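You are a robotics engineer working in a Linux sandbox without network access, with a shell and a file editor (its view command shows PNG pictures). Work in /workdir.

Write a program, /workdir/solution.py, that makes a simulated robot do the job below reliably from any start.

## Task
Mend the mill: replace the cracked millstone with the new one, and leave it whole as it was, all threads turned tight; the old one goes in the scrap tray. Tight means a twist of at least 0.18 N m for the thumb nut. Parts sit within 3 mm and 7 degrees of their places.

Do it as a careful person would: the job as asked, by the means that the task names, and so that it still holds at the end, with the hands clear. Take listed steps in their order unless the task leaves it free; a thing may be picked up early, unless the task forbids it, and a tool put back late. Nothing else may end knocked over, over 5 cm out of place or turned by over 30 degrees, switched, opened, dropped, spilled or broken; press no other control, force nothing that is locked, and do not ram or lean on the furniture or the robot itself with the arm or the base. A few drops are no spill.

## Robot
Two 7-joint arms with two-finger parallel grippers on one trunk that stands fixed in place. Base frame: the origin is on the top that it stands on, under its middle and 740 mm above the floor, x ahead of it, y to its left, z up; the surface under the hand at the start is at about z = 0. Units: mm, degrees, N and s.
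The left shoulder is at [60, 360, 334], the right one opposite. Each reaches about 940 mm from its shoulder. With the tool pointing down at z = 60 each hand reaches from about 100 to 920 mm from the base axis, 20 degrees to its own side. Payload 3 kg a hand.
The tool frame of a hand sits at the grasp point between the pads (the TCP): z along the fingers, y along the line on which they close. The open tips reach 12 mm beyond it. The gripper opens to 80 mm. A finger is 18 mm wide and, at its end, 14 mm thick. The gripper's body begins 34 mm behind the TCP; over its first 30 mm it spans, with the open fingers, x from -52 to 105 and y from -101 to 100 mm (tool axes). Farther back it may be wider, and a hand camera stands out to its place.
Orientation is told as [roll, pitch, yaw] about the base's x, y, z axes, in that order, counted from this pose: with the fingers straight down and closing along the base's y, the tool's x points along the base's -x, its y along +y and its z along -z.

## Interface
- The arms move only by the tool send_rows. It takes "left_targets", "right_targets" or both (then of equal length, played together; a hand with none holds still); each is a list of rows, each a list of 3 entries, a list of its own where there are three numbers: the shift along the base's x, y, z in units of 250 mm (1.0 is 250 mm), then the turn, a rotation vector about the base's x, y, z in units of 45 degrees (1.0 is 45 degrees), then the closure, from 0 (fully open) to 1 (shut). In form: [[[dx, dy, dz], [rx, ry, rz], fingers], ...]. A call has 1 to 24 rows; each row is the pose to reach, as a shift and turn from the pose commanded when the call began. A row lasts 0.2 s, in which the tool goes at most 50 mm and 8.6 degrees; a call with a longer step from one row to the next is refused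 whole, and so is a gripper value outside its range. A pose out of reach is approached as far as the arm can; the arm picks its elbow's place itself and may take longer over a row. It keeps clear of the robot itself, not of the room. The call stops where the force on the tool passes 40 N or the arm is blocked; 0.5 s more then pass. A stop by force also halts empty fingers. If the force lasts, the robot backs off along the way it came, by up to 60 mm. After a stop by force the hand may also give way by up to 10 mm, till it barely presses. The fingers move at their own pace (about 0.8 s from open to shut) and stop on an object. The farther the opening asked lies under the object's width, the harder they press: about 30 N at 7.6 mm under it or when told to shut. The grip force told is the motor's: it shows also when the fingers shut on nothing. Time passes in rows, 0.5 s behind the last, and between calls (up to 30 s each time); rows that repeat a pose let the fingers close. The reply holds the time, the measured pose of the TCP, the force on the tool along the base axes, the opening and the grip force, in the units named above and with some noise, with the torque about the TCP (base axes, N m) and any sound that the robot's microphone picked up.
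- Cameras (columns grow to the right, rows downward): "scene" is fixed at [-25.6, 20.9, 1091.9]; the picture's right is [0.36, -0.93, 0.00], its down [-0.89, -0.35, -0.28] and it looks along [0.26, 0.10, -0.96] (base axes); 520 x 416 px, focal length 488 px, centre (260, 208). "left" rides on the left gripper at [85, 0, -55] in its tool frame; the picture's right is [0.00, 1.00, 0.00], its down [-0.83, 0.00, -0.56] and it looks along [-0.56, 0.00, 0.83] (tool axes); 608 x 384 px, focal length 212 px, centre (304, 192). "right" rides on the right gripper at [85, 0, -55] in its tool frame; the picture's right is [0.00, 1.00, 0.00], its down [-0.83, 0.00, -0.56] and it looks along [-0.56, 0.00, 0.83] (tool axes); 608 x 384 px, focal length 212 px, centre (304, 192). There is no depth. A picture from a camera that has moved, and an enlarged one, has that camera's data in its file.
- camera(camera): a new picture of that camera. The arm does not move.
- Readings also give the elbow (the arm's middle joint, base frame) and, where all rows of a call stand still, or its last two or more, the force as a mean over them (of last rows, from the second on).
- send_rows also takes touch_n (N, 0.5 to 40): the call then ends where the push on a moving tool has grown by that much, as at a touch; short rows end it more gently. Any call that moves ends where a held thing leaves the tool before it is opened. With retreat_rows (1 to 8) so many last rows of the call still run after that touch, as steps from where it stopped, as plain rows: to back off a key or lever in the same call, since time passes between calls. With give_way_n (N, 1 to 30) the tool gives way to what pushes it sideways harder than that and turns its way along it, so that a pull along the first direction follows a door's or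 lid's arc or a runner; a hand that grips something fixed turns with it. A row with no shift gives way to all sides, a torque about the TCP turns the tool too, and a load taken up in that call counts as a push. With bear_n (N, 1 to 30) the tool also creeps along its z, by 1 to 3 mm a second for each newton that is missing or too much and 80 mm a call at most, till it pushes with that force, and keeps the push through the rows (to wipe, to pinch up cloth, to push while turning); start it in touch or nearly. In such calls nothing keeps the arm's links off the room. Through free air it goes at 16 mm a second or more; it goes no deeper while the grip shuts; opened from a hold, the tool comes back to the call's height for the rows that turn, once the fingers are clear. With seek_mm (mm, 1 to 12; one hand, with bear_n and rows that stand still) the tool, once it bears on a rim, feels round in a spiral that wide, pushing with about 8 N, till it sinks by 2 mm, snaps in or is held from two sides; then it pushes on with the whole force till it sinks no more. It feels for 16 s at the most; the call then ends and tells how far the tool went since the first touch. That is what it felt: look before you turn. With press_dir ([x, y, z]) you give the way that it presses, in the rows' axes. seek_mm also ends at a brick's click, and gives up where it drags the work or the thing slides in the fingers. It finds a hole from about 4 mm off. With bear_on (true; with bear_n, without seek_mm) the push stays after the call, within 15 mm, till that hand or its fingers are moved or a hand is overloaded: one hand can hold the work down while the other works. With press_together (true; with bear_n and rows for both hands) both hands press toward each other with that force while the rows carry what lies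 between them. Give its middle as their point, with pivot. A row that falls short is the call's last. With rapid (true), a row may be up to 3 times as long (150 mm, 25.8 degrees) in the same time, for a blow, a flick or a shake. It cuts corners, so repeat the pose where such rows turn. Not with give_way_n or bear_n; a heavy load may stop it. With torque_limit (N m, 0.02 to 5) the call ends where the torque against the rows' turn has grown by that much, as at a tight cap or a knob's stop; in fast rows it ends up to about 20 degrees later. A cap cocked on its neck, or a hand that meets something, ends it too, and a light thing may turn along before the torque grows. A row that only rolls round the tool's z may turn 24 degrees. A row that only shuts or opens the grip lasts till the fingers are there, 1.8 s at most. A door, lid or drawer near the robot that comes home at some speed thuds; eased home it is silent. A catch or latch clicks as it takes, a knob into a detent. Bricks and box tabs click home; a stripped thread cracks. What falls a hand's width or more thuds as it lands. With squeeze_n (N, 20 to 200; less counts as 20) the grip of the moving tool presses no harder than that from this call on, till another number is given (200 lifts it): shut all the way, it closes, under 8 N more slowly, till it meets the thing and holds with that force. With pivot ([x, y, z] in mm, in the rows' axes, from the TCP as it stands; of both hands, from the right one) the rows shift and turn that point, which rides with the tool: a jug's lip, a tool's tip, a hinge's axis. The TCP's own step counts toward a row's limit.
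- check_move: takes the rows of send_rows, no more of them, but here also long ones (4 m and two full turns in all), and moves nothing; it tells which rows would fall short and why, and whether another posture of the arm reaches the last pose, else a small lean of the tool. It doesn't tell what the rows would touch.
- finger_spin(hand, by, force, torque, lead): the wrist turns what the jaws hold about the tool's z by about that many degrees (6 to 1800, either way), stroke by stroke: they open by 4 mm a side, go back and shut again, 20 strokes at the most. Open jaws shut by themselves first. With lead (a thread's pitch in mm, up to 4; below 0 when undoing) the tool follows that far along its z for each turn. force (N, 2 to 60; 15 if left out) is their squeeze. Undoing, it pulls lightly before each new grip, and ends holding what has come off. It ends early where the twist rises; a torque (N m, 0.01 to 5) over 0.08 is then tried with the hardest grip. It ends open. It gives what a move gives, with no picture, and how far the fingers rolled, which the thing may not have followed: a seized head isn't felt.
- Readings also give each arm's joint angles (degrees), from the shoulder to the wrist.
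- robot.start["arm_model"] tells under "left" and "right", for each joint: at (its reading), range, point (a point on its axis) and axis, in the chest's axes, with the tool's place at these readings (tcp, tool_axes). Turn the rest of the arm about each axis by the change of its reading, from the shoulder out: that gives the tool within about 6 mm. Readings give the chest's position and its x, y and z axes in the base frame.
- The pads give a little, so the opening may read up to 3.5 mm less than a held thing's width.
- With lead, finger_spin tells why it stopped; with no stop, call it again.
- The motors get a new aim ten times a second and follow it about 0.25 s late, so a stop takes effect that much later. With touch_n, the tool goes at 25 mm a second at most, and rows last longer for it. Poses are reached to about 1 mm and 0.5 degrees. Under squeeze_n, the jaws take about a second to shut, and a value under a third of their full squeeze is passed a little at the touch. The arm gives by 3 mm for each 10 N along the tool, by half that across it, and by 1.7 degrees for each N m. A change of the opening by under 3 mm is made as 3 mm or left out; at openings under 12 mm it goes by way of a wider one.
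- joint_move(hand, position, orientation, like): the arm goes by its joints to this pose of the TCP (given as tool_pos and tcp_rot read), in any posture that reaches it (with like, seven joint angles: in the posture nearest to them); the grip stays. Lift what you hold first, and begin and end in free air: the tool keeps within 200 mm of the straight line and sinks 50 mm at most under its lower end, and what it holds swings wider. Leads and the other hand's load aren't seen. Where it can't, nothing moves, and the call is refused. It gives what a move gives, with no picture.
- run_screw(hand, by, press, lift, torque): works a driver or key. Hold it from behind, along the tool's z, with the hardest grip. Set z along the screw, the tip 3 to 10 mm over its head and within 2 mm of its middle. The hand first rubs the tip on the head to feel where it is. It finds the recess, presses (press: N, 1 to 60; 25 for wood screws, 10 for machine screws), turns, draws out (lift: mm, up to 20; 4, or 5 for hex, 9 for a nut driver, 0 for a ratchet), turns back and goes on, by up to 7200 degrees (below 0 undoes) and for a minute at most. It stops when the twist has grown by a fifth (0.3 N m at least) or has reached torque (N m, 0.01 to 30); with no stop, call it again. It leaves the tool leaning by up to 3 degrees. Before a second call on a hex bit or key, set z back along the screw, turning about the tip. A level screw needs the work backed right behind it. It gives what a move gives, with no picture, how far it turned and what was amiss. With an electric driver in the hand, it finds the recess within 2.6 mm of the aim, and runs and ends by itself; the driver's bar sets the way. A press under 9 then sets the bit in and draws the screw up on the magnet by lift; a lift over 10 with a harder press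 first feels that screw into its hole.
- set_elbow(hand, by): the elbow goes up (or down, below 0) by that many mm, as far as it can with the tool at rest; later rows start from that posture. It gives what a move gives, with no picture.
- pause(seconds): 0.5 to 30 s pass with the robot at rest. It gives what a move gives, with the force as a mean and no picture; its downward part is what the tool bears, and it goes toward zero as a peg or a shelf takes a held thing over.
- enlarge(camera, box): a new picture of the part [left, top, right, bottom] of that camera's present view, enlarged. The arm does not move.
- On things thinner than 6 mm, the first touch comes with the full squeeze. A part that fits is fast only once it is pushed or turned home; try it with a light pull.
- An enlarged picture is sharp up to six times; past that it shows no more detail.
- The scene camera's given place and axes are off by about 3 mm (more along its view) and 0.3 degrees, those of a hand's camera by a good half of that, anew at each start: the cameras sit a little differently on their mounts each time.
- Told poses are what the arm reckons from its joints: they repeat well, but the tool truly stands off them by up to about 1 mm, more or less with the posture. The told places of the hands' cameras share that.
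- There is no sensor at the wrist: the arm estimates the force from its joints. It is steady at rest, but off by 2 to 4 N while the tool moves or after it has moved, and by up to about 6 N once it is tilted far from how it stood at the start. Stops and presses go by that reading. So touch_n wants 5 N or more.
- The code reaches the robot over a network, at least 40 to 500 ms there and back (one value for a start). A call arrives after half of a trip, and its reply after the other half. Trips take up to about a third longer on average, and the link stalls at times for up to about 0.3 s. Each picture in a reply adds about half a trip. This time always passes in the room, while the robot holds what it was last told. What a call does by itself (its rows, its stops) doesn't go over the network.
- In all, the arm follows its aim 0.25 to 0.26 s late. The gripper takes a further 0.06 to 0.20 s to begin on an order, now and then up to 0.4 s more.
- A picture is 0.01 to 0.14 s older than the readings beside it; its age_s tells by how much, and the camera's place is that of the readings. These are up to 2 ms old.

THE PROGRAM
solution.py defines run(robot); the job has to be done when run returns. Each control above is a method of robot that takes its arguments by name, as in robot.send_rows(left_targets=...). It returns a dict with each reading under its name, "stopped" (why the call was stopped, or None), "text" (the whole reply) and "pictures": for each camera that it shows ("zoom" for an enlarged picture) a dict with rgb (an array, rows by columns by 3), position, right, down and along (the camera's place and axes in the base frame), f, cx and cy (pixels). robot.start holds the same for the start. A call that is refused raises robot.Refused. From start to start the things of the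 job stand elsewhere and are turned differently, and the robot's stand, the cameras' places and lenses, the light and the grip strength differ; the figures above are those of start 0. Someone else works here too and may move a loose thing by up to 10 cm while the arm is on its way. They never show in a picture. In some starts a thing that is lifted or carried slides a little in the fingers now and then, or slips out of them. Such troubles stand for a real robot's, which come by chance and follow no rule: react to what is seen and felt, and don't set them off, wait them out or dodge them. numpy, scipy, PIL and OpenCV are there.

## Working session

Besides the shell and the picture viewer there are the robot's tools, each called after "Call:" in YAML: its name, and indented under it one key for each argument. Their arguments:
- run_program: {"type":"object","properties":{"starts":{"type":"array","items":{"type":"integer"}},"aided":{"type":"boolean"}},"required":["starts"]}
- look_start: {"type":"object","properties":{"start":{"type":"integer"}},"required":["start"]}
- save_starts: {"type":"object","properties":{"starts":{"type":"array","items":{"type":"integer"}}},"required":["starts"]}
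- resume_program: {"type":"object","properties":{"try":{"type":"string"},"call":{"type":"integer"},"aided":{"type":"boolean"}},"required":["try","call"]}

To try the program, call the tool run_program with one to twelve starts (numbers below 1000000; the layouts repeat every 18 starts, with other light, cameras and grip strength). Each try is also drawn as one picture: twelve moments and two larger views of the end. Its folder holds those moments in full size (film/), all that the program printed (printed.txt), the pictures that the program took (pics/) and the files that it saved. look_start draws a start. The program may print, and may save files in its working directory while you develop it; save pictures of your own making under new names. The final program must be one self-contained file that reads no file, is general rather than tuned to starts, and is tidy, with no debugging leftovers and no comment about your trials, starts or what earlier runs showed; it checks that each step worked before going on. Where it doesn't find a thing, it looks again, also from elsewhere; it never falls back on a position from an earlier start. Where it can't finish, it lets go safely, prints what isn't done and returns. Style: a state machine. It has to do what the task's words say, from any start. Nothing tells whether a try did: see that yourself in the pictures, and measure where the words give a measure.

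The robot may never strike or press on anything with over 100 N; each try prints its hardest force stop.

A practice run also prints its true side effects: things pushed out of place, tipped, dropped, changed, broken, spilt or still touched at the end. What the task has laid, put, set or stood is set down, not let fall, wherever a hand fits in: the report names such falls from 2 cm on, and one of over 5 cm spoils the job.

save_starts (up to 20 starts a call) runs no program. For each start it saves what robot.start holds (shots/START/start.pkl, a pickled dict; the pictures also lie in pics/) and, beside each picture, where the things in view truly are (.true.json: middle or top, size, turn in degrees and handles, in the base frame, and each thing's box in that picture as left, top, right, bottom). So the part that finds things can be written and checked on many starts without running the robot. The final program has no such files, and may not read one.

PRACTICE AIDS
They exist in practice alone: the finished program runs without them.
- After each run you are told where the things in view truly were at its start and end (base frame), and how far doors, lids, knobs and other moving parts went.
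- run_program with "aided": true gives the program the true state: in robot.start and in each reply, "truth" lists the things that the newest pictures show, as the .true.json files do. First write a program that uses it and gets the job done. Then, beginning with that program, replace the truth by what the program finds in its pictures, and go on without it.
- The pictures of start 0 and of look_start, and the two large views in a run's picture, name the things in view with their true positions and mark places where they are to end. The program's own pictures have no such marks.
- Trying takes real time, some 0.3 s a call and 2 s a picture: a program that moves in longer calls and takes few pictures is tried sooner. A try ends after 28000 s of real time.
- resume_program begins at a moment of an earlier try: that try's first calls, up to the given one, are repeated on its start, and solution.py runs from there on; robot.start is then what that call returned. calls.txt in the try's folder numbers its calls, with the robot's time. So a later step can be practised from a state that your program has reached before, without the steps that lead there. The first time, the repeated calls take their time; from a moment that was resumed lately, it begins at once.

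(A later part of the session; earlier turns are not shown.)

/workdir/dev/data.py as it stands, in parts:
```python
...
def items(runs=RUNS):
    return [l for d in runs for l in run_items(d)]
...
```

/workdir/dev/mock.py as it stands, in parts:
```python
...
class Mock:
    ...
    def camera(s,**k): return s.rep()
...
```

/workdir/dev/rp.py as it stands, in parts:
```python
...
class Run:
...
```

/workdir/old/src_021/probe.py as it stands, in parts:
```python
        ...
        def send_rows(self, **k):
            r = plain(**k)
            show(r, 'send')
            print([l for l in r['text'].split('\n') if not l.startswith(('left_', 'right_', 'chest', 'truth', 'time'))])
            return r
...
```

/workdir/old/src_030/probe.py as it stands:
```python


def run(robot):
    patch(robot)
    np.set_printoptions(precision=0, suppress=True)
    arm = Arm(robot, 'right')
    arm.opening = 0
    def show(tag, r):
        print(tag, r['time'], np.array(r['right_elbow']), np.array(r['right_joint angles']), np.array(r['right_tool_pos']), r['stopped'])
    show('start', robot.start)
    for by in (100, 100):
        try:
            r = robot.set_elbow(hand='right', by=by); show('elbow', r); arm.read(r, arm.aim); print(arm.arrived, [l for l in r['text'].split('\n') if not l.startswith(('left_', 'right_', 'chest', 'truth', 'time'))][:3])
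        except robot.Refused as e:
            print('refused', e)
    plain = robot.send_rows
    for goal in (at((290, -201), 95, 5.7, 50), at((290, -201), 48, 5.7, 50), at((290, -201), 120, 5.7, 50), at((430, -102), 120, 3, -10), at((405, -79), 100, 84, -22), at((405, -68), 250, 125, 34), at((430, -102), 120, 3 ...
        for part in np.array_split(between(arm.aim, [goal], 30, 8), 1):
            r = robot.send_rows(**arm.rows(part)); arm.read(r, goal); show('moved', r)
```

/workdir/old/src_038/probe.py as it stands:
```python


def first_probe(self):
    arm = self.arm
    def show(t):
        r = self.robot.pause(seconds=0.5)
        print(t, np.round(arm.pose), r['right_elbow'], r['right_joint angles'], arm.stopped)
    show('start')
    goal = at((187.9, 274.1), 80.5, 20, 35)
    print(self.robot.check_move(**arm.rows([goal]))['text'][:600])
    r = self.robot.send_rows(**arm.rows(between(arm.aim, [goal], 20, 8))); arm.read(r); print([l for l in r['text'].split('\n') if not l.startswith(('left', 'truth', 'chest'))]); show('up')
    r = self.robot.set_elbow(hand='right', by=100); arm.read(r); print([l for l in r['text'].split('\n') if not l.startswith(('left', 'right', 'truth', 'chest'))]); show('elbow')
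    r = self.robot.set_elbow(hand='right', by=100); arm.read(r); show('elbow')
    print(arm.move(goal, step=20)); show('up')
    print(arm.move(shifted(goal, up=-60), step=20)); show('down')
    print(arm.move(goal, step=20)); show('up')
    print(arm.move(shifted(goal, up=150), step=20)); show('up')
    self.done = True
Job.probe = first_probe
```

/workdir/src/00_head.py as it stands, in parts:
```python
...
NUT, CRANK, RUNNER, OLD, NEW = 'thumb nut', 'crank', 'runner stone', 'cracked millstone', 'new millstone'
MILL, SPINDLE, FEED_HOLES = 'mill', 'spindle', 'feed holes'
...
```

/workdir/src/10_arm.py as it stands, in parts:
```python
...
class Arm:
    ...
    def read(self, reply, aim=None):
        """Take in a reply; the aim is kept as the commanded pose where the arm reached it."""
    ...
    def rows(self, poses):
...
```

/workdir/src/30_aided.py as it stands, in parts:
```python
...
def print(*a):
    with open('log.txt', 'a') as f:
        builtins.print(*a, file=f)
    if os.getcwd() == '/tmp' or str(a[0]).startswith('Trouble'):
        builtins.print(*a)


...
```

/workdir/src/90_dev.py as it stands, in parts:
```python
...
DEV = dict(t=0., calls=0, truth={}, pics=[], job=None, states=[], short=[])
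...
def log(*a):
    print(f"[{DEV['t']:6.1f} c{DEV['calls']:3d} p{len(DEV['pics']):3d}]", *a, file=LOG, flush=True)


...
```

```bash
cd /workdir/dev; cut -c1-230 ../runs/043_start124/log.txt | grep -v "elbow gap" | head -170
```

```text
[ 123.0 c  1 p  1] SEARCH thumb nut 
[ 126.5 c  3 p  1]    travel of 217 () cost -1 [276.9 128.6 250.  213.9  34.    0. ] NoneType 0.3s
[ 126.5 c  4 p  2]    sweep thumb nut [0.62] [310.8 151.3 138.5   0.    0.    0. ] ERR [ 0.8  1.3 -2.5] yaw 0.0 truetilt 0 0.1s
[ 126.5 c  5 p  3]    identify thumb nut 0.46 [310.4 150.5 145.   -0.    0.   -0. ] ERR [0.4 0.5 4. ] yaw -0.0 truetilt 0 0.3s
[ 126.5 c  5 p  3]    hunt thumb nut 0.46 [310.4 150.5 145.   -0.    0.   -0. ] ERR [0.4 0.5 4. ] yaw -0.0 truetilt 0 0.7s
[ 126.5 c  5 p  3] APPROACH thumb nut 
[ 129.9 c  7 p  3]    travel of 36 (7,) cost 0 [310.4 150.5 162.  210.    0.    0. ] Grip 0.1s
[ 129.9 c  8 p  4]    check thumb nut 0.38 [310.1 150.8 141.3  -0.   -0.   -0. ] ERR [0.1 0.8 0.3] yaw -0.0 truetilt 0 0.3s
[ 129.9 c  9 p  5]    sweep thumb nut [0.43] [310.8 151.3 142.1  -0.   -0.   -0. ] ERR [0.8 1.3 1.1] yaw -0.0 truetilt 0 0.1s
[ 129.9 c 10 p  6]    identify thumb nut 0.40 [310.4 151.  141.7  -0.   -0.   -0. ] ERR [0.4 1.  0.7] yaw -0.0 truetilt 0 0.3s
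[ 129.9 c 10 p  6]    sweep thumb nut [0.12, 0.05, 0.05, 0.04, 0.03, 0.0] [200.7  86.2  -0.    0.   -0.    0. ] ERR [-109.3  -63.8 -141. ] yaw 0.0 truetilt 0 0.4s
[ 129.9 c 10 p  6]    hunt thumb nut 0.40 [310.4 151.  141.7  -0.   -0.   -0. ] ERR [0.4 1.  0.7] yaw -0.0 truetilt 0 0.9s
[ 134.2 c 12 p  6] UNSCREW thumb nut fitting
[ 134.2 c 14 p  6]    strokes [-31.1 248.9] 0.0s
[ 143.8 c 19 p  6]    comes off True 7.400000000000006
[ 143.8 c 19 p  6] LIFT thumb nut fitting
[ 145.9 c 22 p  7]    in_fingers thumb nut 0.49 [ 0.   0.  17.  59.1  0.  30. ] -> [ 0.5  0.2 18.4 59.  -1.1 30. ] ERR [0.6 1.3 0.1] yaw -0.1 truetilt 0 0.2s
[ 145.9 c 22 p  7] SET_ASIDE thumb nut fitting
[ 150.7 c 24 p  7]    travel of 600 () cost 49 [143.7 115.9  18.4 153.9  -1.1   0. ] Grip 0.8s
[ 153.5 c 26 p  7]    stop send_rows stopped in row 7 (right hand): the force on the tool changed by as much as was asked; the commanded pose now l [144.1 116.   17.9] 29.4
[ 155.8 c 29 p  8]    check thumb nut 0.58 [144.6 116.2   0.  212.8   0.   -0. ] ERR [0.6 0.2 0. ] yaw -0.2 truetilt 0 0.3s
[ 155.8 c 29 p  8] APPROACH crank fitting
[ 159.2 c 31 p  8]    travel of 5 (7,) cost 3 [310.4 151.  134.5  89.9   0.    0. ] Grip 0.1s
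[ 159.2 c 32 p  9]    check crank 0.45 [311.5 151.2 121.6 -80.4   1.7   0. ] ERR [1.  0.9 3.6] yaw -1.4 truetilt 3 0.3s
[ 159.2 c 33 p 10]    check crank 0.55 [311.4 152.8 119.6 -79.8   3.7   0. ] ERR [0.9 2.5 1.6] yaw -0.8 truetilt 3 0.3s
[ 162.9 c 35 p 10] LIFT crank fitting
[ 165.9 c 38 p 11]    in_fingers crank 0.55 [   0.2   -0.2   14.5 -165.     3.6   30. ] -> [   1.1    0.    13.8 -164.1    3.9   30. ] ERR [0.8 1.9 2.6] yaw -0.1 truetilt 3 0.2s
[ 165.9 c 38 p 11] SET_ASIDE crank fitting
[ 170.6 c 40 p 11]    travel of 600 () cost 71 [ 470.4 -125.1   14.5   93.9    3.9    0. ] Grip 0.8s
[ 173.4 c 42 p 11]    stop send_rows stopped in row 7 (right hand): the force on the tool changed by as much as was asked; the commanded pose now l [ 470.1 -125.    13.6] 29.1
[ 175.7 c 45 p 12]    check crank 0.58 [ 471.  -125.8   -0.   -70.9    0.    -0. ] ERR [ 0.7  1.3 -0. ] yaw 0.1 truetilt 0 0.2s
[ 175.7 c 45 p 12] APPROACH runner stone fitting
[ 178.9 c 47 p 12]    travel of 4 (7,) cost 0 [310.4 151.  134.   89.9   0.    0. ] Grip 0.1s
[ 178.9 c 48 p 13]    check runner stone 0.66 [311.7 151.1  81.7 -90.1  -0.   12.6] ERR [0.7 0.1 1.2] yaw 1.4 truetilt 0 0.3s
[ 178.9 c 49 p 14]    check runner stone 0.67 [311.6 151.3  81.4 -90.1  -0.   13.2] ERR [0.6 0.3 0.9] yaw 2.0 truetilt 0 0.3s
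[ 178.9 c 49 p 14] APPROACH runner stone fitting
[ 181.2 c 51 p 14]    travel of 4 (7,) cost 1 [311.6 151.3 135.4 103.    0.    0. ] Grip 0.1s
[ 181.2 c 52 p 15]    check runner stone 0.68 [311.4 151.4  81.1 -90.1  -0.   11.4] ERR [0.4 0.4 0.6] yaw 0.2 truetilt 0 0.3s
[ 184.5 c 54 p 15] LIFT runner stone fitting
[ 187.9 c 57 p 16]    in_fingers runner stone 0.58 [  -0.   -0.   54. -180.   -0.   14.] -> [ -0.9   0.4  55.3 179.6   0.1  14. ] ERR [ 0.5  1.1 -0.8] yaw -0.3 truetilt 0 0.3s
[ 187.9 c 57 p 16] SET_ASIDE runner stone fitting
[ 192.0 c 59 p 16]    travel of 600 () cost 68 [258.4 311.9  55.3 123.9   0.1   0. ] Grip 0.8s
[ 194.9 c 61 p 16]    stop send_rows stopped in row 7 (right hand): the force on the tool changed by as much as was asked; the commanded pose now l [258.  312.1  54.8] 13.8
[ 198.0 c 65 p 17]    check runner stone 0.73 [258.1 312.3  -0.  -56.2   0.   -1.7] ERR [ 0.1  0.3 -0.5] yaw -1.9 truetilt 0 0.2s
[ 198.0 c 65 p 17] APPROACH cracked millstone fitting
[ 201.1 c 67 p 17]    travel of 36 (7,) cost 48 [309.  153.4  80.5 120.   45.    0. ] Grip 0.1s
[ 201.1 c 68 p 18]    check cracked millstone 0.68 [311.7 151.6  63.  -90.   -0.   12.3] ERR [-0.3  0.6 -1. ] yaw 0.3 truetilt 0 0.2s
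[ 201.1 c 69 p 19]    check cracked millstone 0.68 [311.8 151.7  63.1 -90.   -0.   12.2] ERR [-0.2  0.7 -0.9] yaw 0.2 truetilt 0 0.2s
[ 205.6 c 72 p 19] LIFT cracked millstone fitting
[ 210.1 c 75 p 20]    in_fingers cracked millstone 0.56 [  2.8   0.   16.5 149.1  45.   58. ] -> [  3.1   0.7  18.  153.4  45.9  58. ] ERR [-0.1  1.3 -2.1] yaw -8.8 truetilt 0 0.1s
[ 210.1 c 75 p 20] SCRAP cracked millstone fitting
[ 214.8 c 77 p 20]    travel of 960 () cost 54 [200.3 -85.7  29.6  27.2  30.9   0. ] Grip 0.9s
[ 214.8 c 78 p 21]    check scrap tray 0.45 [201.4 -85.3  -0.   87.7   0.   -0. ] ERR [ 0.4  0.7 -0. ] yaw -0.3 truetilt 0 0.2s
[ 219.6 c 81 p 21]    stop send_rows stopped in row 7 (right hand): the force on the tool changed by as much as was asked; the commanded pose now l [200.5 -85.5  21.3] 57.0
[ 222.6 c 85 p 22]    check cracked millstone 0.66 [198.7 -86.5   4.  180.7   0.   11.3] ERR [ 0.7  0.5 -0. ] yaw -0.0 truetilt 0 0.1s
[ 222.6 c 86 p 23]    check cracked millstone 0.66 [198.6 -86.5   4.  192.    0.   -0.3] ERR [ 0.6  0.5 -0. ] yaw -0.3 truetilt 0 0.1s
[ 222.6 c 86 p 23] APPROACH new millstone fitting
[ 226.3 c 88 p 23]    travel of 57 (7,) cost 44 [349.   47.5  16.5 -40.   45.    0. ] Grip 0.1s
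[ 226.3 c 89 p 24]    check new millstone 0.60 [347.3  50.6  -0.   -3.8   0.    0.2] ERR [ 0.3  0.6 -0. ] yaw 1.4 truetilt 0 0.1s
[ 229.3 c 92 p 25]    check new millstone 0.60 [347.4  50.3  -0.   -3.6   0.    3. ] ERR [ 0.4  0.3 -0. ] yaw 4.3 truetilt 0 0.2s
[ 229.3 c 92 p 25] LIFT new millstone fitting
[ 233.2 c 95 p 26]    in_fingers new millstone 0.59 [ 2.8  0.  16.5 36.4 45.  58. ] -> [ 2.1 -0.1 17.5 35.9 45.5 58. ] ERR [ 0.4 -0.4 -1.4] yaw 0.9 truetilt 0 0.1s
[ 233.2 c 95 p 26] FIT new millstone fitting
[ 235.7 c 97 p 26]    travel of 4 () cost 25 [312.1 149.7  81.5 -36.8  45.5   0. ] Grip 0.0s
[ 235.7 c 98 p 27]    in_fingers new millstone 0.55 [ 2.1  0.  17.5 35.9 45.5 58. ] -> [ 1.8 -0.2 17.7 35.6 44.6 58. ] ERR [ 0.1  0.5 -1.4] yaw 0.7 truetilt 1 0.1s
[ 243.1 c101 p 27]    stop send_rows stopped in row 11 (right hand): the force on the tool changed by as much as was asked; the commanded pose now  [312.2 150.7  90.4] 56.6
[ 243.1 c102 p 28]    in_fingers new millstone 0.55 [ 1.8  0.  17.7 35.6 44.6 58. ] -> [ 2.   0.1 17.1 35.3 44.4 58. ] ERR [ 0.4 -0.  -0.7] yaw 0.5 truetilt 1 0.1s
[ 260.6 c103 p 28]    text ["right joints allow a turn about the tool's z of: [70.0, -330.0]", 'the right tool went since the first touch: [-0.9, 0.3, 0.0]']
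[ 261.6 c104 p 28]    stop send_rows stopped in row 2 (right hand): the force on the tool changed by as much as was asked; the commanded pose now l [310.7 151.1  90.6] 56.6
[ 261.6 c105 p 29]    in_fingers new millstone 0.58 [ 2.   0.  17.1 35.3 44.4 58. ] -> [ 2.  -0.1 17.4 35.3 44.6 58. ] ERR [ 0.2  0.5 -0.7] yaw 0.2 truetilt 1 0.2s
[ 279.1 c106 p 29]    text ["right joints allow a turn about the tool's z of: [70.0, -330.0]", 'the right tool went since the first touch: [2.4, -2.9, 0.1]']
[ 280.1 c107 p 29]    stop send_rows stopped in row 2 (right hand): the force on the tool changed by as much as was asked; the commanded pose now l [314.1 147.6  90.4] 56.6
[ 280.1 c108 p 30]    in_fingers new millstone 0.56 [ 2.   0.  17.4 35.3 44.6 58. ] -> [ 1.9 -0.3 17.1 35.  43.8 58. ] ERR [ 0.6  0.2 -0.6] yaw -0.3 truetilt 0 0.2s
[ 297.6 c109 p 30]    text ["right joints allow a turn about the tool's z of: [70.0, -330.0]", 'the right tool went since the first touch: [-0.4, 3.3, 0.0]']
[ 298.7 c110 p 30]    stop send_rows stopped in row 2 (right hand): the force on the tool changed by as much as was asked; the commanded pose now l [314.8 150.4  90.3] 56.6
[ 298.7 c111 p 31]    in_fingers new millstone 0.55 [ 1.9  0.  17.1 35.  43.8 58. ] -> [ 2.1 -0.1 17.  34.8 43.6 58. ] ERR [-0.   0.1 -0.7] yaw -0.5 truetilt 0 0.2s
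[ 315.9 c112 p 31]    text ["right joints allow a turn about the tool's z of: [70.0, -330.0]", 'the right tool went since the first touch: [0.3, 1.0, 0.0]']
[ 315.9 c112 p 31] TROUBLE the new millstone does not go home
[ 315.9 c112 p 31] RECOVER new millstone fitting
[ 317.8 c114 p 31] SET_ASIDE new millstone 
[ 321.7 c116 p 31]    stop send_rows stopped in row 10 (right hand): the held thing left the tool; the commanded pose is now the measured one [397.7   3.5  80.6] 0.0
[ 321.7 c116 p 31] TROUBLE the new millstone slipped out of the fingers
[ 321.7 c116 p 31] RECOVER new millstone 
[ 324.2 c119 p 31] STUDY_MILL new millstone 
[ 327.1 c121 p 31]    travel of 9 () cost 15 [310.4 151.  215.   -1.1   0.    0. ] NoneType 0.1s
[ 330.9 c124 p 32]    travel of 9 () cost 5 [310.4 151.  215.   93.9  35.    0. ] NoneType 0.1s
[ 334.2 c127 p 33]    travel of 9 () cost 4 [310.4 151.  215.  163.9   0.    0. ] NoneType 0.1s
[ 334.2 c128 p 34]    calibrate [311.8 151.5   0.  -76.7   0.   -0. ] [ 2.   2.8  0.1 -0.   0.2 -0.1] ERR [0.1 0.6 0. ] yaw -0.7 truetilt 0 0.2s
[ 334.2 c128 p 34] SEARCH new millstone 
[ 337.4 c130 p 34]    travel of 195 () cost -3 [356.6  12.2 250.  167.3  34.    0. ] NoneType 0.2s
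[ 337.4 c131 p 35]    sweep new millstone [0.01] [310.9 162.5 147.4 271.1  11.4 -56.1] ERR [-82.1 159.5 147.4] yaw -1.0 truetilt 0 0.2s
[ 337.4 c131 p 35]    sweep new millstone [0.61, 0.39, 0.38, 0.33, 0.14, 0.08] [393.7   3.8   0.    0.    0.   36.6] ERR [0.7 0.8 0. ] yaw 0.6 truetilt 0 1.0s
[ 337.4 c132 p 36]    sweep new millstone [0.71, 0.23, 0.23, 0.22, 0.21, 0.21, 0.21, 0.18, 0.17, 0.16, 0.13, 0.13, 0.12, 0.12, 0.12, 0.12, 0.11, 0.11, 0.11, 0.08] [393.5   3.8  -0.    0.   -0.   36.5] ERR [ 0.5  0.8 -0. ] yaw 0.5 
[ 337.4 c132 p 36]    identify new millstone 0.71 [393.5   3.8  -0.   36.6  -0.   -0.1] ERR [ 0.5  0.8 -0. ] yaw 0.6 truetilt 0 2.5s
[ 337.4 c132 p 36]    hunt new millstone 0.71 [393.5   3.8  -0.   36.6  -0.   -0.1] ERR [ 0.5  0.8 -0. ] yaw 0.6 truetilt 0 3.8s
[ 337.4 c132 p 36] APPROACH new millstone 
[ 346.4 c134 p 36]    travel of 72 (7,) cost 48 [396.1   4.7  16.5  20.   45.    0. ] Grip 0.1s
[ 346.4 c135 p 37]    check new millstone 0.53 [393.8   3.7  -0.   36.6   0.   -0.3] ERR [ 0.8  0.7 -0. ] yaw 0.3 truetilt 0 0.2s
[ 349.4 c138 p 38]    check new millstone 0.63 [393.8   3.7  -0.   36.3   0.    2.4] ERR [ 0.8  0.7 -0. ] yaw 2.7 truetilt 0 0.2s
[ 349.4 c138 p 38] LIFT new millstone fitting
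[ 353.4 c141 p 39]    in_fingers new millstone 0.55 [ 2.8  0.  16.5 16.3 45.  58. ] -> [ 2.9 -0.3 17.7 16.7 44.7 58. ] ERR [ 0.2  0.3 -1.4] yaw 0.5 truetilt 0 0.2s
[ 353.4 c141 p 39] FIT new millstone fitting
[ 356.4 c143 p 39]    travel of 4 () cost 27 [314.6 151.3  81.7  -3.5  44.7   0. ] Grip 0.1s
[ 356.4 c144 p 40]    in_fingers new millstone 0.61 [ 2.9  0.  17.7 16.7 44.7 58. ] -> [ 3.  -0.1 17.2 16.5 44.2 58. ] ERR [ 0.5  0.8 -0.8] yaw 0.0 truetilt 0 0.2s
[ 363.7 c147 p 40]    stop send_rows stopped in row 11 (right hand): the force on the tool changed by as much as was asked; the commanded pose now  [314.4 151.4  89.9] 57.0
[ 363.7 c148 p 41]    in_fingers new millstone 0.59 [ 3.   0.  17.2 16.5 44.2 58. ] -> [ 2.4 -0.1 17.  16.1 44.2 58. ] ERR [ 1.1  0.6 -1.2] yaw -0.3 truetilt 1 0.2s
[ 370.0 c149 p 41]    stop send_rows stopped in row 2 (right hand): it sank and bears again, or is held from two sides; the commanded pose is now t [314.5 150.2  80.5] 57.0
[ 370.0 c149 p 41]    text ["right joints allow a turn about the tool's z of: [80.0, -290.0]", 'the right tool went since the first touch: [-0.3, -0.7, 0.0]', 'stopped in row 2 (right hand): it sank and bears again, or is held fro
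[ 371.0 c150 p 41]    stop send_rows stopped in row 2 (right hand): the force on the tool changed by as much as was asked; the commanded pose now l [314.5 150.3  80.5] 57.0
[ 374.1 c153 p 42]    check new millstone 0.54 [311.5 150.9  64.   13.3  -0.    0.7] ERR [0.5 0.9 0. ] yaw -0.0 truetilt 0 0.2s
[ 374.1 c153 p 42] APPROACH runner stone fitting
[ 377.6 c155 p 42]    travel of 8 (7,) cost 2 [258.1 312.3  54.   32.1   0.    0. ] Grip 0.1s
[ 377.6 c156 p 43]    check runner stone 0.72 [258.5 312.6  -0.  -57.9   0.    1.3] ERR [ 0.5  0.6 -0.5] yaw -0.6 truetilt 0 0.3s
[ 381.1 c159 p 44]    check runner stone 0.63 [258.5 312.5  -0.  -56.6   0.   -0.5] ERR [ 0.5  0.5 -0.5] yaw -1.1 truetilt 0 0.3s
[ 381.1 c159 p 44] LIFT runner stone fitting
[ 384.6 c162 p 45]    in_fingers runner stone 0.58 [  0.  -0.  54. -90.   0.  14.] -> [ -0.   -0.3  54.3 -89.1  -0.1  14. ] ERR [1.  0.4 0.1] yaw 1.0 truetilt 0 0.4s
[ 384.6 c162 p 45] FIT runner stone fitting
[ 384.6 c171 p 45]    travel of 4 () None 0.5s
[ 384.6 c171 p 45] TROUBLE there is no clear way to the next step
[ 384.6 c171 p 45] RECOVER runner stone fitting
[ 387.4 c173 p 45] SET_ASIDE runner stone 
[ 393.8 c205 p 45]    travel of 600 () cost 57 [294.  320.6  54.3  33.8  -0.1   0. ] Grip 2.7s
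[ 396.6 c207 p 45]    stop send_rows stopped in row 7 (right hand): the force on the tool changed by as much as was asked; the commanded pose now l [293.8 320.4  54.2] 13.8
[ 398.9 c210 p 46]    check runner stone 0.73 [294.6 321.3   0.  -56.4   0.   -0.3] ERR [ 1.6  1.3 -0.5] yaw -0.7 truetilt 0 0.3s
[ 398.9 c210 p 46] APPROACH runner stone 
[ 400.8 c212 p 46]    travel of 8 (7,) cost 0 [294.6 321.3  54.   33.3   0.    0. ] Grip 0.1s
[ 400.8 c213 p 47]    check runner stone 0.73 [293.5 320.8  -0.  -56.7   0.   -0.2] ERR [ 0.5  0.8 -0.5] yaw -0.9 truetilt 0 0.3s
[ 404.7 c217 p 48]    check runner stone 0.63 [293.5 320.6  -0.  -56.9   0.   -0.8] ERR [ 0.5  0.6 -0.5] yaw -1.7 truetilt 0 0.3s
[ 404.7 c217 p 48] LIFT runner stone fitting
[ 409.0 c221 p 49]    in_fingers runner stone 0.59 [ -0.  -0.  54. -90.  -0.  14.] -> [ -0.8  -0.2  52.9 -90.3   0.2  14. ] ERR [0.4 1.4 0.1] yaw -0.2 truetilt 0 0.3s
[ 409.0 c221 p 49] FIT runner stone fitting
[ 412.6 c223 p 49]    travel of 4 () cost 1 [311.  151.3 132.9  14.    0.2   0. ] Grip 0.1s
[ 412.6 c224 p 50]    in_fingers runner stone 0.57 [ -0.8   0.   52.9 -90.    0.2  14. ] -> [ -0.4  -0.   53.  -90.    0.2  14. ] ERR [ 1.   0.6 -0.7] yaw -0.5 truetilt 0 0.3s
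[ 419.0 c226 p 50]    stop send_rows stopped in row 23 (right hand): the force on the tool changed by as much as was asked; the commanded pose now  [311.6 151.2 132.9] 13.8
[ 421.9 c229 p 51]    check runner stone 0.64 [311.7 151.7  80.7 -76.    0.    0.2] ERR [0.7 0.7 0.2] yaw 0.3 truetilt 0 0.3s
[ 421.9 c229 p 51] APPROACH crank fitting
[ 426.6 c231 p 51]    travel of 10 (7,) cost 5 [ 471.  -125.8   14.5  109.1    0.     0. ] Grip 0.1s
[ 426.6 c232 p 52]    check crank 0.51 [ 470.6 -126.1   -0.   -70.7    0.     0. ] ERR [ 0.3  1.  -0. ] yaw 0.3 truetilt 0 0.2s
[ 429.6 c235 p 53]    check crank 0.53 [ 470.9 -126.6    0.   -70.5    0.     0. ] ERR [0.6 0.5 0. ] yaw 0.5 truetilt 0 0.2s
[ 429.6 c235 p 53] LIFT crank fitting
[ 433.5 c238 p 54]    in_fingers crank 0.60 [   0.     0.    14.5 -180.     0.    30. ] -> [  0.3   0.5  14.9 179.3   0.8  30. ] ERR [-0.1  1.1 -0.1] yaw -0.1 truetilt 0 0.2s
[ 433.5 c238 p 54] FIT crank fitting
[ 437.3 c240 p 54]    travel of 1 () cost 0 [311.7 151.8 134.9 104.8   0.8   0. ] Grip 0.1s
[ 437.3 c241 p 55]    in_fingers crank 0.56 [   0.3    0.    14.9 -180.7    0.8   30. ] -> [  0.3   0.5  15.1 179.3   0.8  30. ] ERR [-0.   1.1 -1.2] yaw 0.5 truetilt 0 0.2s
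[ 441.7 c243 p 55]    stop send_rows stopped in row 13 (right hand): the force on the tool changed by as much as was asked; the commanded pose now  [311.5 152.6 134.3] 29.1
[ 444.4 c246 p 56]    check crank 0.45 [312.  150.9 121.6 -76.1   1.    0. ] ERR [0.4 1.  2.6] yaw -0.1 truetilt 4 0.3s
[ 444.4 c246 p 56] APPROACH thumb nut fitting
[ 447.6 c248 p 56]    travel of 69 (7,) cost 2 [144.6 116.2  17.  140.    0.    0. ] Grip 0.2s
[ 447.6 c249 p 57]    check thumb nut 0.59 [144.4 116.3   0.  212.8   0.   -0. ] ERR [0.4 0.3 0. ] yaw -0.2 truetilt 0 0.3s
[ 450.7 c252 p 58]    check thumb nut 0.47 [144.2 116.1   0.  212.8   0.   -0. ] ERR [0.2 0.1 0. ] yaw -0.2 truetilt 0 0.3s
[ 450.7 c252 p 58] LIFT thumb nut fitting
[ 454.2 c255 p 59]    in_fingers thumb nut 0.41 [-0.   0.  17.  72.8 -0.  30. ] -> [ 0.3  0.5 17.3 72.9  3.2 30. ] ERR [-0.1  1.1 -0.6] yaw -0.2 truetilt 0 0.2s
[ 454.2 c255 p 59] FIT thumb nut fitting
[ 457.3 c257 p 59]    travel of 24 () cost 0 [311.6 151.7 151.3 135.4   3.2   0. ] Grip 0.1s
[ 457.3 c258 p 60]    in_fingers thumb nut 0.45 [ 0.3  0.  17.3 72.9  3.2 30. ] -> [ 0.1  0.6 16.8 72.9 -0.6 30. ] ERR [ 1.1  0.2 -0.1] yaw 0.2 truetilt 3 0.2s
[ 460.8 c260 p 60]    stop send_rows stopped in row 8 (right hand): the force on the tool changed by as much as was asked; the commanded pose now l [311.4 150.8 158.5] 28.6
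[ 460.8 c260 p 60] SCREW_ON thumb nut fitting
[ 460.8 c262 p 60]    strokes [-31.2 248.8] 0.0s
[ 552.4 c290 p 60]    stop finger_spin the twist at the wrist rose to the torque asked for [311.9 151.2 150.4] 45.9
[ 552.4 c290 p 60]    text ['fingers rolled: 327.0', 'strokes: 4', 'stopped: the twist at the wrist rose to the torque asked for']
[ 564.8 c291 p 60]    stop finger_spin the twist at the wrist rose to the torque asked for [312.1 151.4 150.2] 45.0
[ 564.8 c291 p 60]    text ['fingers rolled: 1.0', 'strokes: 2', 'stopped: the twist at the wrist rose to the torque asked for']
[ 566.8 c293 p 60] INSPECT thumb nut fitting
[ 568.5 c295 p 60]    travel of 24 () cost 0 [311.8 151.5 215.   48.8   0.    0. ] NoneType 0.1s
[ 568.5 c296 p 61]    check thumb nut 0.56 [311.6 150.9 134.5 208.3  -0.    0. ] ERR [-0.4 -0.1  0.5] yaw 0.3 truetilt 0 0.3s
[ 571.4 c298 p 61]    travel of 144 () cost 0 [201.4 -85.3 260.   45.   34.    0. ] NoneType 0.2s
[ 571.4 c299 p 62]    check scrap tray 0.67 [202.2 -85.1  -0.   88.    0.   -0. ] ERR [ 1.2  0.9 -0. ] yaw 0.0 truetilt 0 0.2s
[ 571.4 c300 p 63]    check cracked millstone 0.66 [198.3 -85.9   4.  191.7   0.   -0. ] ERR [ 0.3  1.1 -0. ] yaw -0.3 truetilt 0 0.2s
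[ 571.4 c300 p 63] FINISH thumb nut fitting
[ 571.4 c300 p 63] END done True
```

```bash
cd /workdir/dev; cut -c1-200 ../runs/040_start124/log.txt | sed -n 1,36p; python - <<'E'
from rp import *
for d,n in (('040_start124',14),('043_start124',14)):
    r=Run(d)
    for p in range(1,n):
        T={t['name']:t for t in r.P[p-1]['truth'] or []}
        print(d,p,r.P[p-1]['call'],{k[:12]:(t.get('centre'),t.get('yaw')) for k,t in T.items() if k in('poppy seed mill','mill crank','thumb nut')})
E
```

```text
[   0.0 c  0 p  0] PLAN {0: 42.87401230485602, 2: 74.88316864743476, 7: 273.308743899239}
[   0.0 c  0 p  0] CLEAR_LEFT_ARM None 
[   8.4 c  5 p  1] SURVEY None 
[  11.9 c  9 p  3]    sweep mill [0.38, 0.24, 0.15, 0.1, 0.09, 0.09, 0.09, 0.08] [310.  150.3  -0.   -0.   -0.   -0. ] ERR [-0.   0.3 -0. ] yaw 90.0 truetilt 0 2.6s
[  11.9 c  9 p  3]    table 0.43 [304.3 151.2  -0.   89.8  -0.   -0. ] 5.0s
[  11.9 c  9 p  3]    sweep leaflet [0.42, 0.42, 0.38, 0.24, 0.24, 0.24, 0.19, 0.13] [544.9 447.7   0.  266.2   0.    0. ] ERR [-0.1 -0.3  0. ] yaw 0.2 truetilt 0 3.5s
[  11.9 c  9 p  3]    sweep scrap tray [] [] [] 0.0s
[  11.9 c  9 p  3]    sweep scrap tray [0.55, 0.42, 0.34, 0.33, 0.3, 0.28] [201.9 -85.   -0.   87.    0.   -0. ] ERR [ 0.9  1.  -0. ] yaw -1.0 truetilt 0 2.3s
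[  11.9 c 10 p  4]    identify scrap tray 0.54 [201.8 -84.9  -0.   87.2   0.   -0. ] ERR [ 0.8  1.1 -0. ] yaw -0.8 truetilt 0 0.2s
[  11.9 c 10 p  4]    hunt scrap tray 0.54 [201.8 -84.9  -0.   87.2   0.   -0. ] ERR [ 0.8  1.1 -0. ] yaw -0.8 truetilt 0 2.5s
[  11.9 c 10 p  4]    sweep new millstone [] [] [] 0.0s
[  11.9 c 10 p  4]    sweep new millstone [0.31, 0.15, 0.11, 0.08, 0.06, 0.04] [346.4  49.4   0.   -0.   -0.   -0.7] ERR [-0.6 -0.6  0. ] yaw 4.3 truetilt 0 1.1s
[  11.9 c 11 p  5]    identify new millstone 0.51 [346.8  49.3   0.   -0.7  -0.   -3.1] ERR [-0.2 -0.7  0. ] yaw 1.2 truetilt 0 0.2s
[  11.9 c 11 p  5]    hunt new millstone 0.51 [346.8  49.3   0.   -0.7  -0.   -3.1] ERR [-0.2 -0.7  0. ] yaw 1.2 truetilt 0 1.6s
[  11.9 c 11 p  5] STUDY_MILL None 
[  29.9 c 13 p  5]    elbow gap 590 [ 137.9 -237.   626. ] [ 49.2  12.1  15.1 121.9  -4.1  46.3  82.9]
[  29.9 c 13 p  5]    travel of 9 () cost 1 [310.  150.3 215.  -16.1   0.    0. ] NoneType 0.1s
[  34.1 c 16 p  6]    elbow gap 542 [ 185.9 -161.2  560.8] [ 49.7  32.4  23.6  91.3 -23.5  93.2 -14.1]
[  34.1 c 16 p  6]    travel of 9 () cost 6 [310.  150.3 215.   93.9  35.    0. ] NoneType 0.1s
[  37.4 c 19 p  7]    travel of 9 () cost 4 [310.  150.3 215.  163.9   0.    0. ] NoneType 0.1s
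[  37.4 c 20 p  8]    sweep crank [0.3, 0.02, 0.01] [311.3 151.8 118.7 -90.7   1.2   0. ] ERR [ 1.3  1.8 -1.3] yaw -0.7 truetilt 0 1.5s
[  37.4 c 20 p  8]    calibrate [310.4 151.   -0.  -90.9  -0.   -0. ] [ 2.1  2.8 -0.1 -0.1  0.2 -0.1] ERR [ 0.4  1.  -0. ] yaw -0.9 truetilt 0 0.7s
[  37.4 c 20 p  8] APPROACH thumb nut 
[  41.7 c 22 p  8]    travel of 36 (7,) cost 0 [310.4 151.  151.  160.    0.    0. ] Grip 0.1s
[  41.7 c 23 p  9]    check thumb nut 0.55 [310.3 150.7 134.5 -90.   -0.   -0. ] ERR [0.3 0.7 0.5] yaw -0.0 truetilt 0 0.4s
[  44.9 c 25 p  9]    elbow gap 532 [ 196.  -228.1  600.1] [ 29.9  22.3  34.3 122.6 -19.2  40.3 -83.1]
[  44.9 c 25 p  9] UNSCREW thumb nut fitting
[  44.9 c 27 p  9]    strokes [-31.1 248.9] 0.0s
[  53.0 c 31 p  9]    elbow gap 497 [ 231.  -249.   588.9] [  15.1   27.8   49.6  122.1  -31.3   43.3 -164.2]
[ 116.5 c 60 p  9]    comes off True 7.400000000000006
[ 116.5 c 60 p  9] LIFT thumb nut fitting
[ 118.6 c 62 p  9] DROP thumb nut [310.1 150.9 207.6 248.9   0.1   0. ]
[ 121.2 c 64 p  9] TROUBLE the thumb nut slipped out of the fingers
[ 121.2 c 64 p  9] RECOVER thumb nut fitting
[ 123.0 c 67 p  9] SEARCH thumb nut 
[ 126.4 c 69 p  9]    travel of 217 () cost -1 [276.9 128.6 250.  213.9  34.    0. ] NoneType 0.3s
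040_start124 1 2 {'mill crank': ([310.0, 111.0, 142.0], -90.0), 'thumb nut': ([310.0, 150.0, 145.0], -90.0)}
040_start124 2 7 {'mill crank': ([310.0, 111.0, 142.0], -90.0), 'thumb nut': ([310.0, 150.0, 145.0], -90.0), 'poppy seed m': ([298.0, 150.0, 75.0], -90.0)}
040_start124 3 9 {'mill crank': ([310.0, 111.0, 142.0], -90.0), 'thumb nut': ([310.0, 150.0, 145.0], -90.0), 'poppy seed m': ([298.0, 150.0, 75.0], -90.0)}
040_start124 4 10 {'mill crank': ([310.0, 111.0, 142.0], -90.0), 'thumb nut': ([310.0, 150.0, 145.0], -90.0), 'poppy seed m': ([298.0, 150.0, 75.0], -90.0)}
040_start124 5 11 {'mill crank': ([310.0, 111.0, 142.0], -90.0), 'thumb nut': ([310.0, 150.0, 145.0], -90.0), 'poppy seed m': ([298.0, 150.0, 75.0], -90.0)}
040_start124 6 14 {'mill crank': ([310.0, 111.0, 142.0], -90.0), 'thumb nut': ([310.0, 150.0, 145.0], -90.0), 'poppy seed m': ([298.0, 150.0, 75.0], -90.0)}
040_start124 7 17 {'mill crank': ([310.0, 111.0, 142.0], -90.0), 'thumb nut': ([310.0, 150.0, 145.0], -90.0), 'poppy seed m': ([298.0, 150.0, 75.0], -90.0)}
040_start124 8 20 {'mill crank': ([310.0, 111.0, 142.0], -90.0), 'thumb nut': ([310.0, 150.0, 145.0], -90.0), 'poppy seed m': ([298.0, 150.0, 75.0], -90.0)}
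040_start124 9 23 {'mill crank': ([310.0, 111.0, 142.0], -90.0), 'thumb nut': ([310.0, 150.0, 145.0], -90.0), 'poppy seed m': ([298.0, 150.0, 75.0], -90.0)}
040_start124 10 70 {'mill crank': ([310.0, 110.0, 140.0], -90.0), 'thumb nut': ([310.0, 150.0, 152.0], -6.0), 'poppy seed m': ([298.0, 150.0, 75.0], -90.0)}
040_start124 11 71 {'mill crank': ([310.0, 110.0, 140.0], -90.0), 'thumb nut': ([310.0, 150.0, 152.0], -6.0), 'poppy seed m': ([298.0, 150.0, 75.0], -90.0)}
040_start124 12 74 {'mill crank': ([310.0, 110.0, 140.0], -90.0), 'thumb nut': ([310.0, 150.0, 152.0], -6.0), 'poppy seed m': ([298.0, 150.0, 75.0], -90.0)}
040_start124 13 75 {'mill crank': ([310.0, 110.0, 140.0], -90.0), 'thumb nut': ([310.0, 150.0, 152.0], -6.0), 'poppy seed m': ([298.0, 150.0, 75.0], -90.0)}
043_start124 1 1 {'mill crank': ([310.0, 110.0, 140.0], -90.0), 'thumb nut': ([310.0, 150.0, 152.0], -6.0), 'poppy seed m': ([298.0, 150.0, 75.0], -90.0)}
043_start124 2 4 {'mill crank': ([310.0, 110.0, 140.0], -90.0), 'thumb nut': ([310.0, 150.0, 152.0], -6.0), 'poppy seed m': ([298.0, 150.0, 75.0], -90.0)}
043_start124 3 5 {'mill crank': ([310.0, 110.0, 140.0], -90.0), 'thumb nut': ([310.0, 150.0, 152.0], -6.0), 'poppy seed m': ([298.0, 150.0, 75.0], -90.0)}
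043_start124 4 8 {'mill crank': ([310.0, 110.0, 140.0], -90.0), 'thumb nut': ([310.0, 150.0, 152.0], -6.0), 'poppy seed m': ([298.0, 150.0, 75.0], -90.0)}
043_start124 5 9 {'mill crank': ([310.0, 110.0, 140.0], -90.0), 'thumb nut': ([310.0, 150.0, 152.0], -6.0), 'poppy seed m': ([298.0, 150.0, 75.0], -90.0)}
043_start124 6 10 {'mill crank': ([310.0, 110.0, 140.0], -90.0), 'thumb nut': ([310.0, 150.0, 152.0], -6.0), 'poppy seed m': ([298.0, 150.0, 75.0], -90.0)}
043_start124 7 22 {'mill crank': ([318.0, 112.0, 140.0], -79.0), 'thumb nut': ([310.0, 150.0, 201.0], 10.0), 'poppy seed m': ([300.0, 148.0, 75.0], -76.0)}
043_start124 8 29 {'mill crank': ([318.0, 112.0, 140.0], -79.0), 'thumb nut': ([144.0, 116.0, 11.0], -85.0), 'poppy seed m': ([300.0, 148.0, 75.0], -76.0)}
043_start124 9 32 {'mill crank': ([318.0, 112.0, 140.0], -79.0), 'thumb nut': ([144.0, 116.0, 11.0], -85.0), 'poppy seed m': ([300.0, 148.0, 75.0], -76.0)}
043_start124 10 33 {'mill crank': ([318.0, 112.0, 140.0], -79.0), 'thumb nut': ([144.0, 116.0, 11.0], -85.0), 'poppy seed m': ([300.0, 148.0, 75.0], -76.0)}
043_start124 11 38 {'mill crank': ([318.0, 111.0, 205.0], -79.0), 'thumb nut': ([144.0, 116.0, 11.0], -85.0), 'poppy seed m': ([300.0, 148.0, 75.0], -76.0)}
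043_start124 12 45 {'mill crank': ([483.0, -164.0, 22.0], -71.0), 'thumb nut': ([144.0, 116.0, 11.0], -85.0), 'poppy seed m': ([300.0, 148.0, 75.0], -76.0)}
043_start124 13 48 {'mill crank': ([483.0, -164.0, 22.0], -71.0), 'thumb nut': ([144.0, 116.0, 11.0], -85.0), 'poppy seed m': ([300.0, 148.0, 75.0], -76.0)}
```

```bash
cd /workdir/runs/043_start124; ls; sed -n 72,92p calls.txt | cut -c1-330; ls film
```

```text
calls.txt
dev.pkl
film
film.png
log.txt
pics
printed.txt
solution.py
72 127.0 s enlarge
73 127.5 s check_move
74 129.9 s send_rows
75 129.9 s enlarge
76 130.3 s camera
77 130.6 s enlarge
78 132.2 s send_rows
79 134.2 s send_rows
80 134.2 s check_move
81 134.3 s check_move
82 135.3 s send_rows
83 138.3 s send_rows
84 139.4 s send_rows
85 142.6 s send_rows
86 143.8 s send_rows
87 144.6 s send_rows
88 145.9 s send_rows
89 146.0 s enlarge
90 147.3 s check_move
91 150.7 s send_rows
92 151.6 s send_rows
00_0s.png
01_34s.png
02_59s.png
03_86s.png
04_112s.png
05_143s.png
06_180s.png
07_226s.png
08_298s.png
09_372s.png
10_461s.png
11_572s.png
```

```bash
cd /workdir/dev; cat ../src/probe.py; cat > ../src/probe2.py <<'E'

_hook = hook
def hook(job):
    _hook(job)
    job.MOST_STEPS = 3
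    arm = job.arm
    plain = arm.robot.send_rows
    def send(poses, **options):
        for part in np.array_split(poses, (len(poses) + 2) // 3):
            reply = arm.robot.send_rows(**arm.rows(part), **options)
            arm.read(reply, part[-1])
            job.robot.camera(camera='right')
            log('SEND', arm.pose, arm.width, reply['right_contact_force'], reply['right_moment'], 'mill', DEV['truth'][MILL], 'nut', DEV['truth'][NUT], 'crank', DEV['truth'][CRANK], reply.get('sound'))
        return arm.arrived
    arm.send = send
    job.finish = lambda: None
E
python mkresume.py 043_start124 12 unscrew probe2.py; cat ../src/resume.py
```

```text
_send = Arm.send


def send(self, poses, **options):
    reply = self.robot.send_rows(**self.rows(poses), **options)
    print('aim', np.round(poses[-1]), options, [l for l in reply['text'].split('\n') if l.startswith(('right', 'stopped')) and 'grip' not in l and 'moment' not in l])
    self.read(reply, poses[-1])
    return self.arrived
Arm.send = send
_hook = hook


def hook(job):
    _hook(job)
    print(job.arm.limits.tolist())
    job.MOST_STEPS = 3
    job.finish = lambda: None
unscrew 12 {'part': 'thumb nut', 'fitting': True, 'studied': True, 'tight': False} ['mill', 'cracked millstone', 'runner stone', 'leaflet', 'scrap tray', 'new millstone', 'crank', 'thumb nut'] []
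ARM_MODEL = {'left': {'at': [15.76, 14.46, 3.24, 92.77, -0.85, 72.76, 19.23], 'range': [[-164.0, 164.0], [-99.0, 99.0], [-164.0, 164.0], [6.0, 174.0], [-164.0, 164.0], [-33.0, 179.0], [-209.0, 119.0]], 'point': [[60.0, 360.0, 0.0], [60.0, 360.0, 0.0], [136.0, 338.6, 306.0], [211.5, 312.4, 285.4], [581.4, 185.2, 250.7], [581.4, 185.2, 250.7], [664.6, 156.3, 143.7]], 'axis': [[0.0, 0.0, -1.0], [0.2716, 0.9624, 0.0], [-0.2404, 0.0678, -0.9683], [0.3239, 0.946, -0.0141], [-0.9024, 0.3134, 0.2958], [0.3281, 0.9446, 0.0001], [-0.0006, 0.0001, 1.0]], 'slides': [False, False, False, False, False, False, False], 'tcp': [664.7, 156.3, 43.7], 'tool_axes': [[-1.0, -0.0013, -0.0006], [-0.0013, 1.0, -0.0001], [0.0006, -0.0001, -1.0]]}, 'right': {'at': [3.83, -52.63, -2.92, 155.76, -2.47, 76.94, 2.46], 'range': [[-164.0, 164.0], [-99.0, 99.0], [-164.0, 164.0], [6.0, 174.0], [-164.0, 164.0], [-33.0, 179.0], [-209.0, 119.0]], 'point': [[60.0, -360.0, 0.0], [60.0, -360.0, 0.0], [-190.6, -376.8, 191.8], [-140.4, -377.6, 257.3], [252.0, -363.2, 250.2], [252.0, -363.2, 250.2], [339.8, -359.4, 143.0]], 'axis': [[0.0, 0.0, 1.0], [-0.0668, 0.9978, 0.0], [-0.793, -0.0531, 0.607], [-0.0359, 0.9985, 0.0404], [0.9727, 0.0441, -0.2276], [-0.0457, 0.999, -0.0015], [-0.0016, -0.0016, -1.0]], 'slides': [False, False, False, False, False, False, False], 'tcp': [339.6, -359.5, 43.0], 'tool_axes': [[-1.0, -0.0028, 0.0016], [-0.0028, 1.0, -0.0016], [-0.0016, -0.0016, -1.0]]}}
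CHEST = [0.0, 0.0, 334.1]


def patch(robot):
    robot.start.setdefault('arm_model', ARM_MODEL)
    robot.start.setdefault('chest position', CHEST)
```

Call:
resume_program:
  try: "043_start124"
  call: 79
  aided: true

```text
start 124: the program ran to its end; ended at 150 s after 29 calls; force stops 0; side effects: mill nut is still touched; picture: runs/044_start124/film.png
truly, at the start (base frame, mm): new millstone middle [347.0, 50.0, 8.0], turned -95.0 degrees; runner stone middle [310.0, 150.0, 107.0], turned -90.0 degrees; mill crank middle [310.0, 111.0, 142.0], turned -90.0 degrees; thumb nut middle [310.0, 150.0, 145.0], turned -90.0 degrees; cracked millstone middle [310.0, 150.0, 72.0], turned -90.0 degrees; scrap tray top [201.0, -86.0, 4.0], turned -92.0 degrees; leaflet middle [545.0, 448.0, 133.0], turned -94.0 degrees; poppy seed mill middle [298.0, 150.0, 75.0], turned -90.0 degrees
truly, at the end (base frame, mm): new millstone middle [347.0, 50.0, 8.0], turned -95.0 degrees; runner stone middle [311.0, 151.0, 107.0], turned -81.0 degrees; mill crank middle [317.0, 111.0, 140.0], turned -81.0 degrees; thumb nut middle [310.0, 151.0, 155.0], turned 7.0 degrees; cracked millstone middle [311.0, 150.0, 72.0], turned -80.0 degrees; scrap tray top [201.0, -86.0, 4.0], turned -92.0 degrees; poppy seed mill middle [299.0, 148.0, 75.0], turned -79.0 degrees; scrap tray middle [201.0, -86.0, 15.0], turned -92.0 degrees; leaflet middle [545.0, 448.0, 133.0], turned -94.0 degrees
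done False t=150 pics 14 gap 477 ["BUG 150:lift:'NoneType' object has no at"]
```

```bash
cd /workdir/runs/044_start124; grep SEND log.txt | cut -c1-260
```

```text
[ 135.4 c  5 p  2] SEND [310.7 150.9 158.7 209.9  -0.1   0. ] 41.0 [0.3, -1.6, 2.3] [0.13, -0.1, 0.06] mill [310. 150.   0. -90.   0.   0.] nut [310. 150. 141.  -6.   0.   0.] crank [310. 149. 118. -90.   3.   0.] None
[ 136.7 c  7 p  3] SEND [310.2 151.6 158.7 165.9  -0.    0. ] 41.0 [0.2, -1.2, -0.2] [0.18, 0.04, -0.08] mill [310. 150.   0. -90.   0.   0.] nut [310. 150. 141.  -6.   0.   0.] crank [310. 149. 118. -90.   3.   0.] None
[ 138.0 c  9 p  4] SEND [310.5 151.3 158.7 100.2  -0.3   0. ] 41.0 [-0.5, -1.5, 0.2] [0.1, -0.05, -0.07] mill [310. 150.   0. -90.   0.   0.] nut [310. 150. 141.  -6.   0.   0.] crank [310. 149. 118. -90.   3.   0.] None
[ 139.3 c 11 p  5] SEND [310.8 150.9 158.5  34.1   0.2   0. ] 41.0 [-0.1, -0.4, 0.4] [0.06, -0.13, -0.09] mill [310. 150.   0. -90.   0.   0.] nut [310. 150. 141.  -6.   0.   0.] crank [310. 149. 118. -90.   3.   0.] None
[ 140.6 c 13 p  6] SEND [310.3 151.2 158.7 -31.4   0.2   0. ] 41.0 [0.3, -0.5, 0.0] [0.07, -0.09, 0.0] mill [310. 150.   0. -90.   0.   0.] nut [310. 150. 141.  -6.   0.   0.] crank [310. 149. 118. -90.   3.   0.] None
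[ 141.9 c 15 p  7] SEND [310.  150.4 158.4 -31.1   0.1   0. ] 29.4 [-0.6, -2.8, 1.0] [0.08, 0.01, 0.02] mill [310. 150.   0. -90.   0.   0.] nut [310. 150. 141.  -6.   0.   0.] crank [310. 150. 118. -90.   3.   0.] None
[ 143.2 c 17 p  8] SEND [310.3 150.3 158.5  33.6  -0.    0. ] 29.4 [-0.9, -2.1, -0.3] [0.2, 0.02, -0.14] mill [310.  149.6   0.  -87.    0.    0. ] nut [310. 150. 141.  -1.   0.   0.] crank [309.6 150.  118.  -88.    3.    0. ] None
[ 144.4 c 19 p  9] SEND [310.3 150.6 158.4  98.2  -0.    0. ] 29.4 [-0.2, -2.1, 1.0] [0.05, -0.08, -0.08] mill [309.9 150.3   0.  -84.    0.    0. ] nut [310. 150. 141.   2.   0.   0.] crank [310.3 149.9 118.  -86.    3.    0. ] None
[ 145.8 c 21 p 10] SEND [309.7 150.9 158.7 162.6   0.1   0. ] 29.1 [1.9, 0.9, 0.8] [0.22, 0.0, -0.12] mill [309.9 150.7   0.  -82.    0.    0. ] nut [310. 151. 141.   4.   0.   0.] crank [309.9 149.8 118.  -84.    3.    0. ] None
[ 146.9 c 23 p 11] SEND [310.6 150.5 159.5 205.1   0.2   0. ] 29.1 [-1.7, -3.0, 0.7] [0.06, -0.07, -0.52] mill [309.8 150.1   0.  -80.    0.    0. ] nut [310. 150. 141.   6.   0.   0.] crank [310.2 149.7 118.  -83.    3.    0. ] None
[ 148.1 c 25 p 12] SEND [311.1 150.9 159.5 248.6   0.    0. ] 29.4 [0.7, -4.4, 0.4] [0.22, -0.12, -0.25] mill [310.8 150.3   0.  -79.    0.    0. ] nut [311. 150. 141.   7.   0.   0.] crank [310.9 149.5 118.  -81.    3.    0. ] None
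[ 149.3 c 27 p 13] SEND [310.2 151.6 162.2 249.   -0.    0. ] 29.4 [0.9, -3.6, -1.9] [0.18, -0.12, 0.05] mill [310.8 150.3   0.  -79.    0.    0. ] nut [310. 151. 144.   8.   0.   0.] crank [310.9 149.5 118.  -81.    3.    0. ] None
[ 150.2 c 29 p 14] SEND [310.2 151.6 162.2 248.9  -0.1   0. ] 29.4 [1.3, -3.2, -1.3] [0.16, -0.14, 0.05] mill [310.8 150.3   0.  -79.    0.    0. ] nut [310. 151. 144.   7.   0.   0.] crank [310.9 149.5 118.  -81.    3.    0. ] None
```

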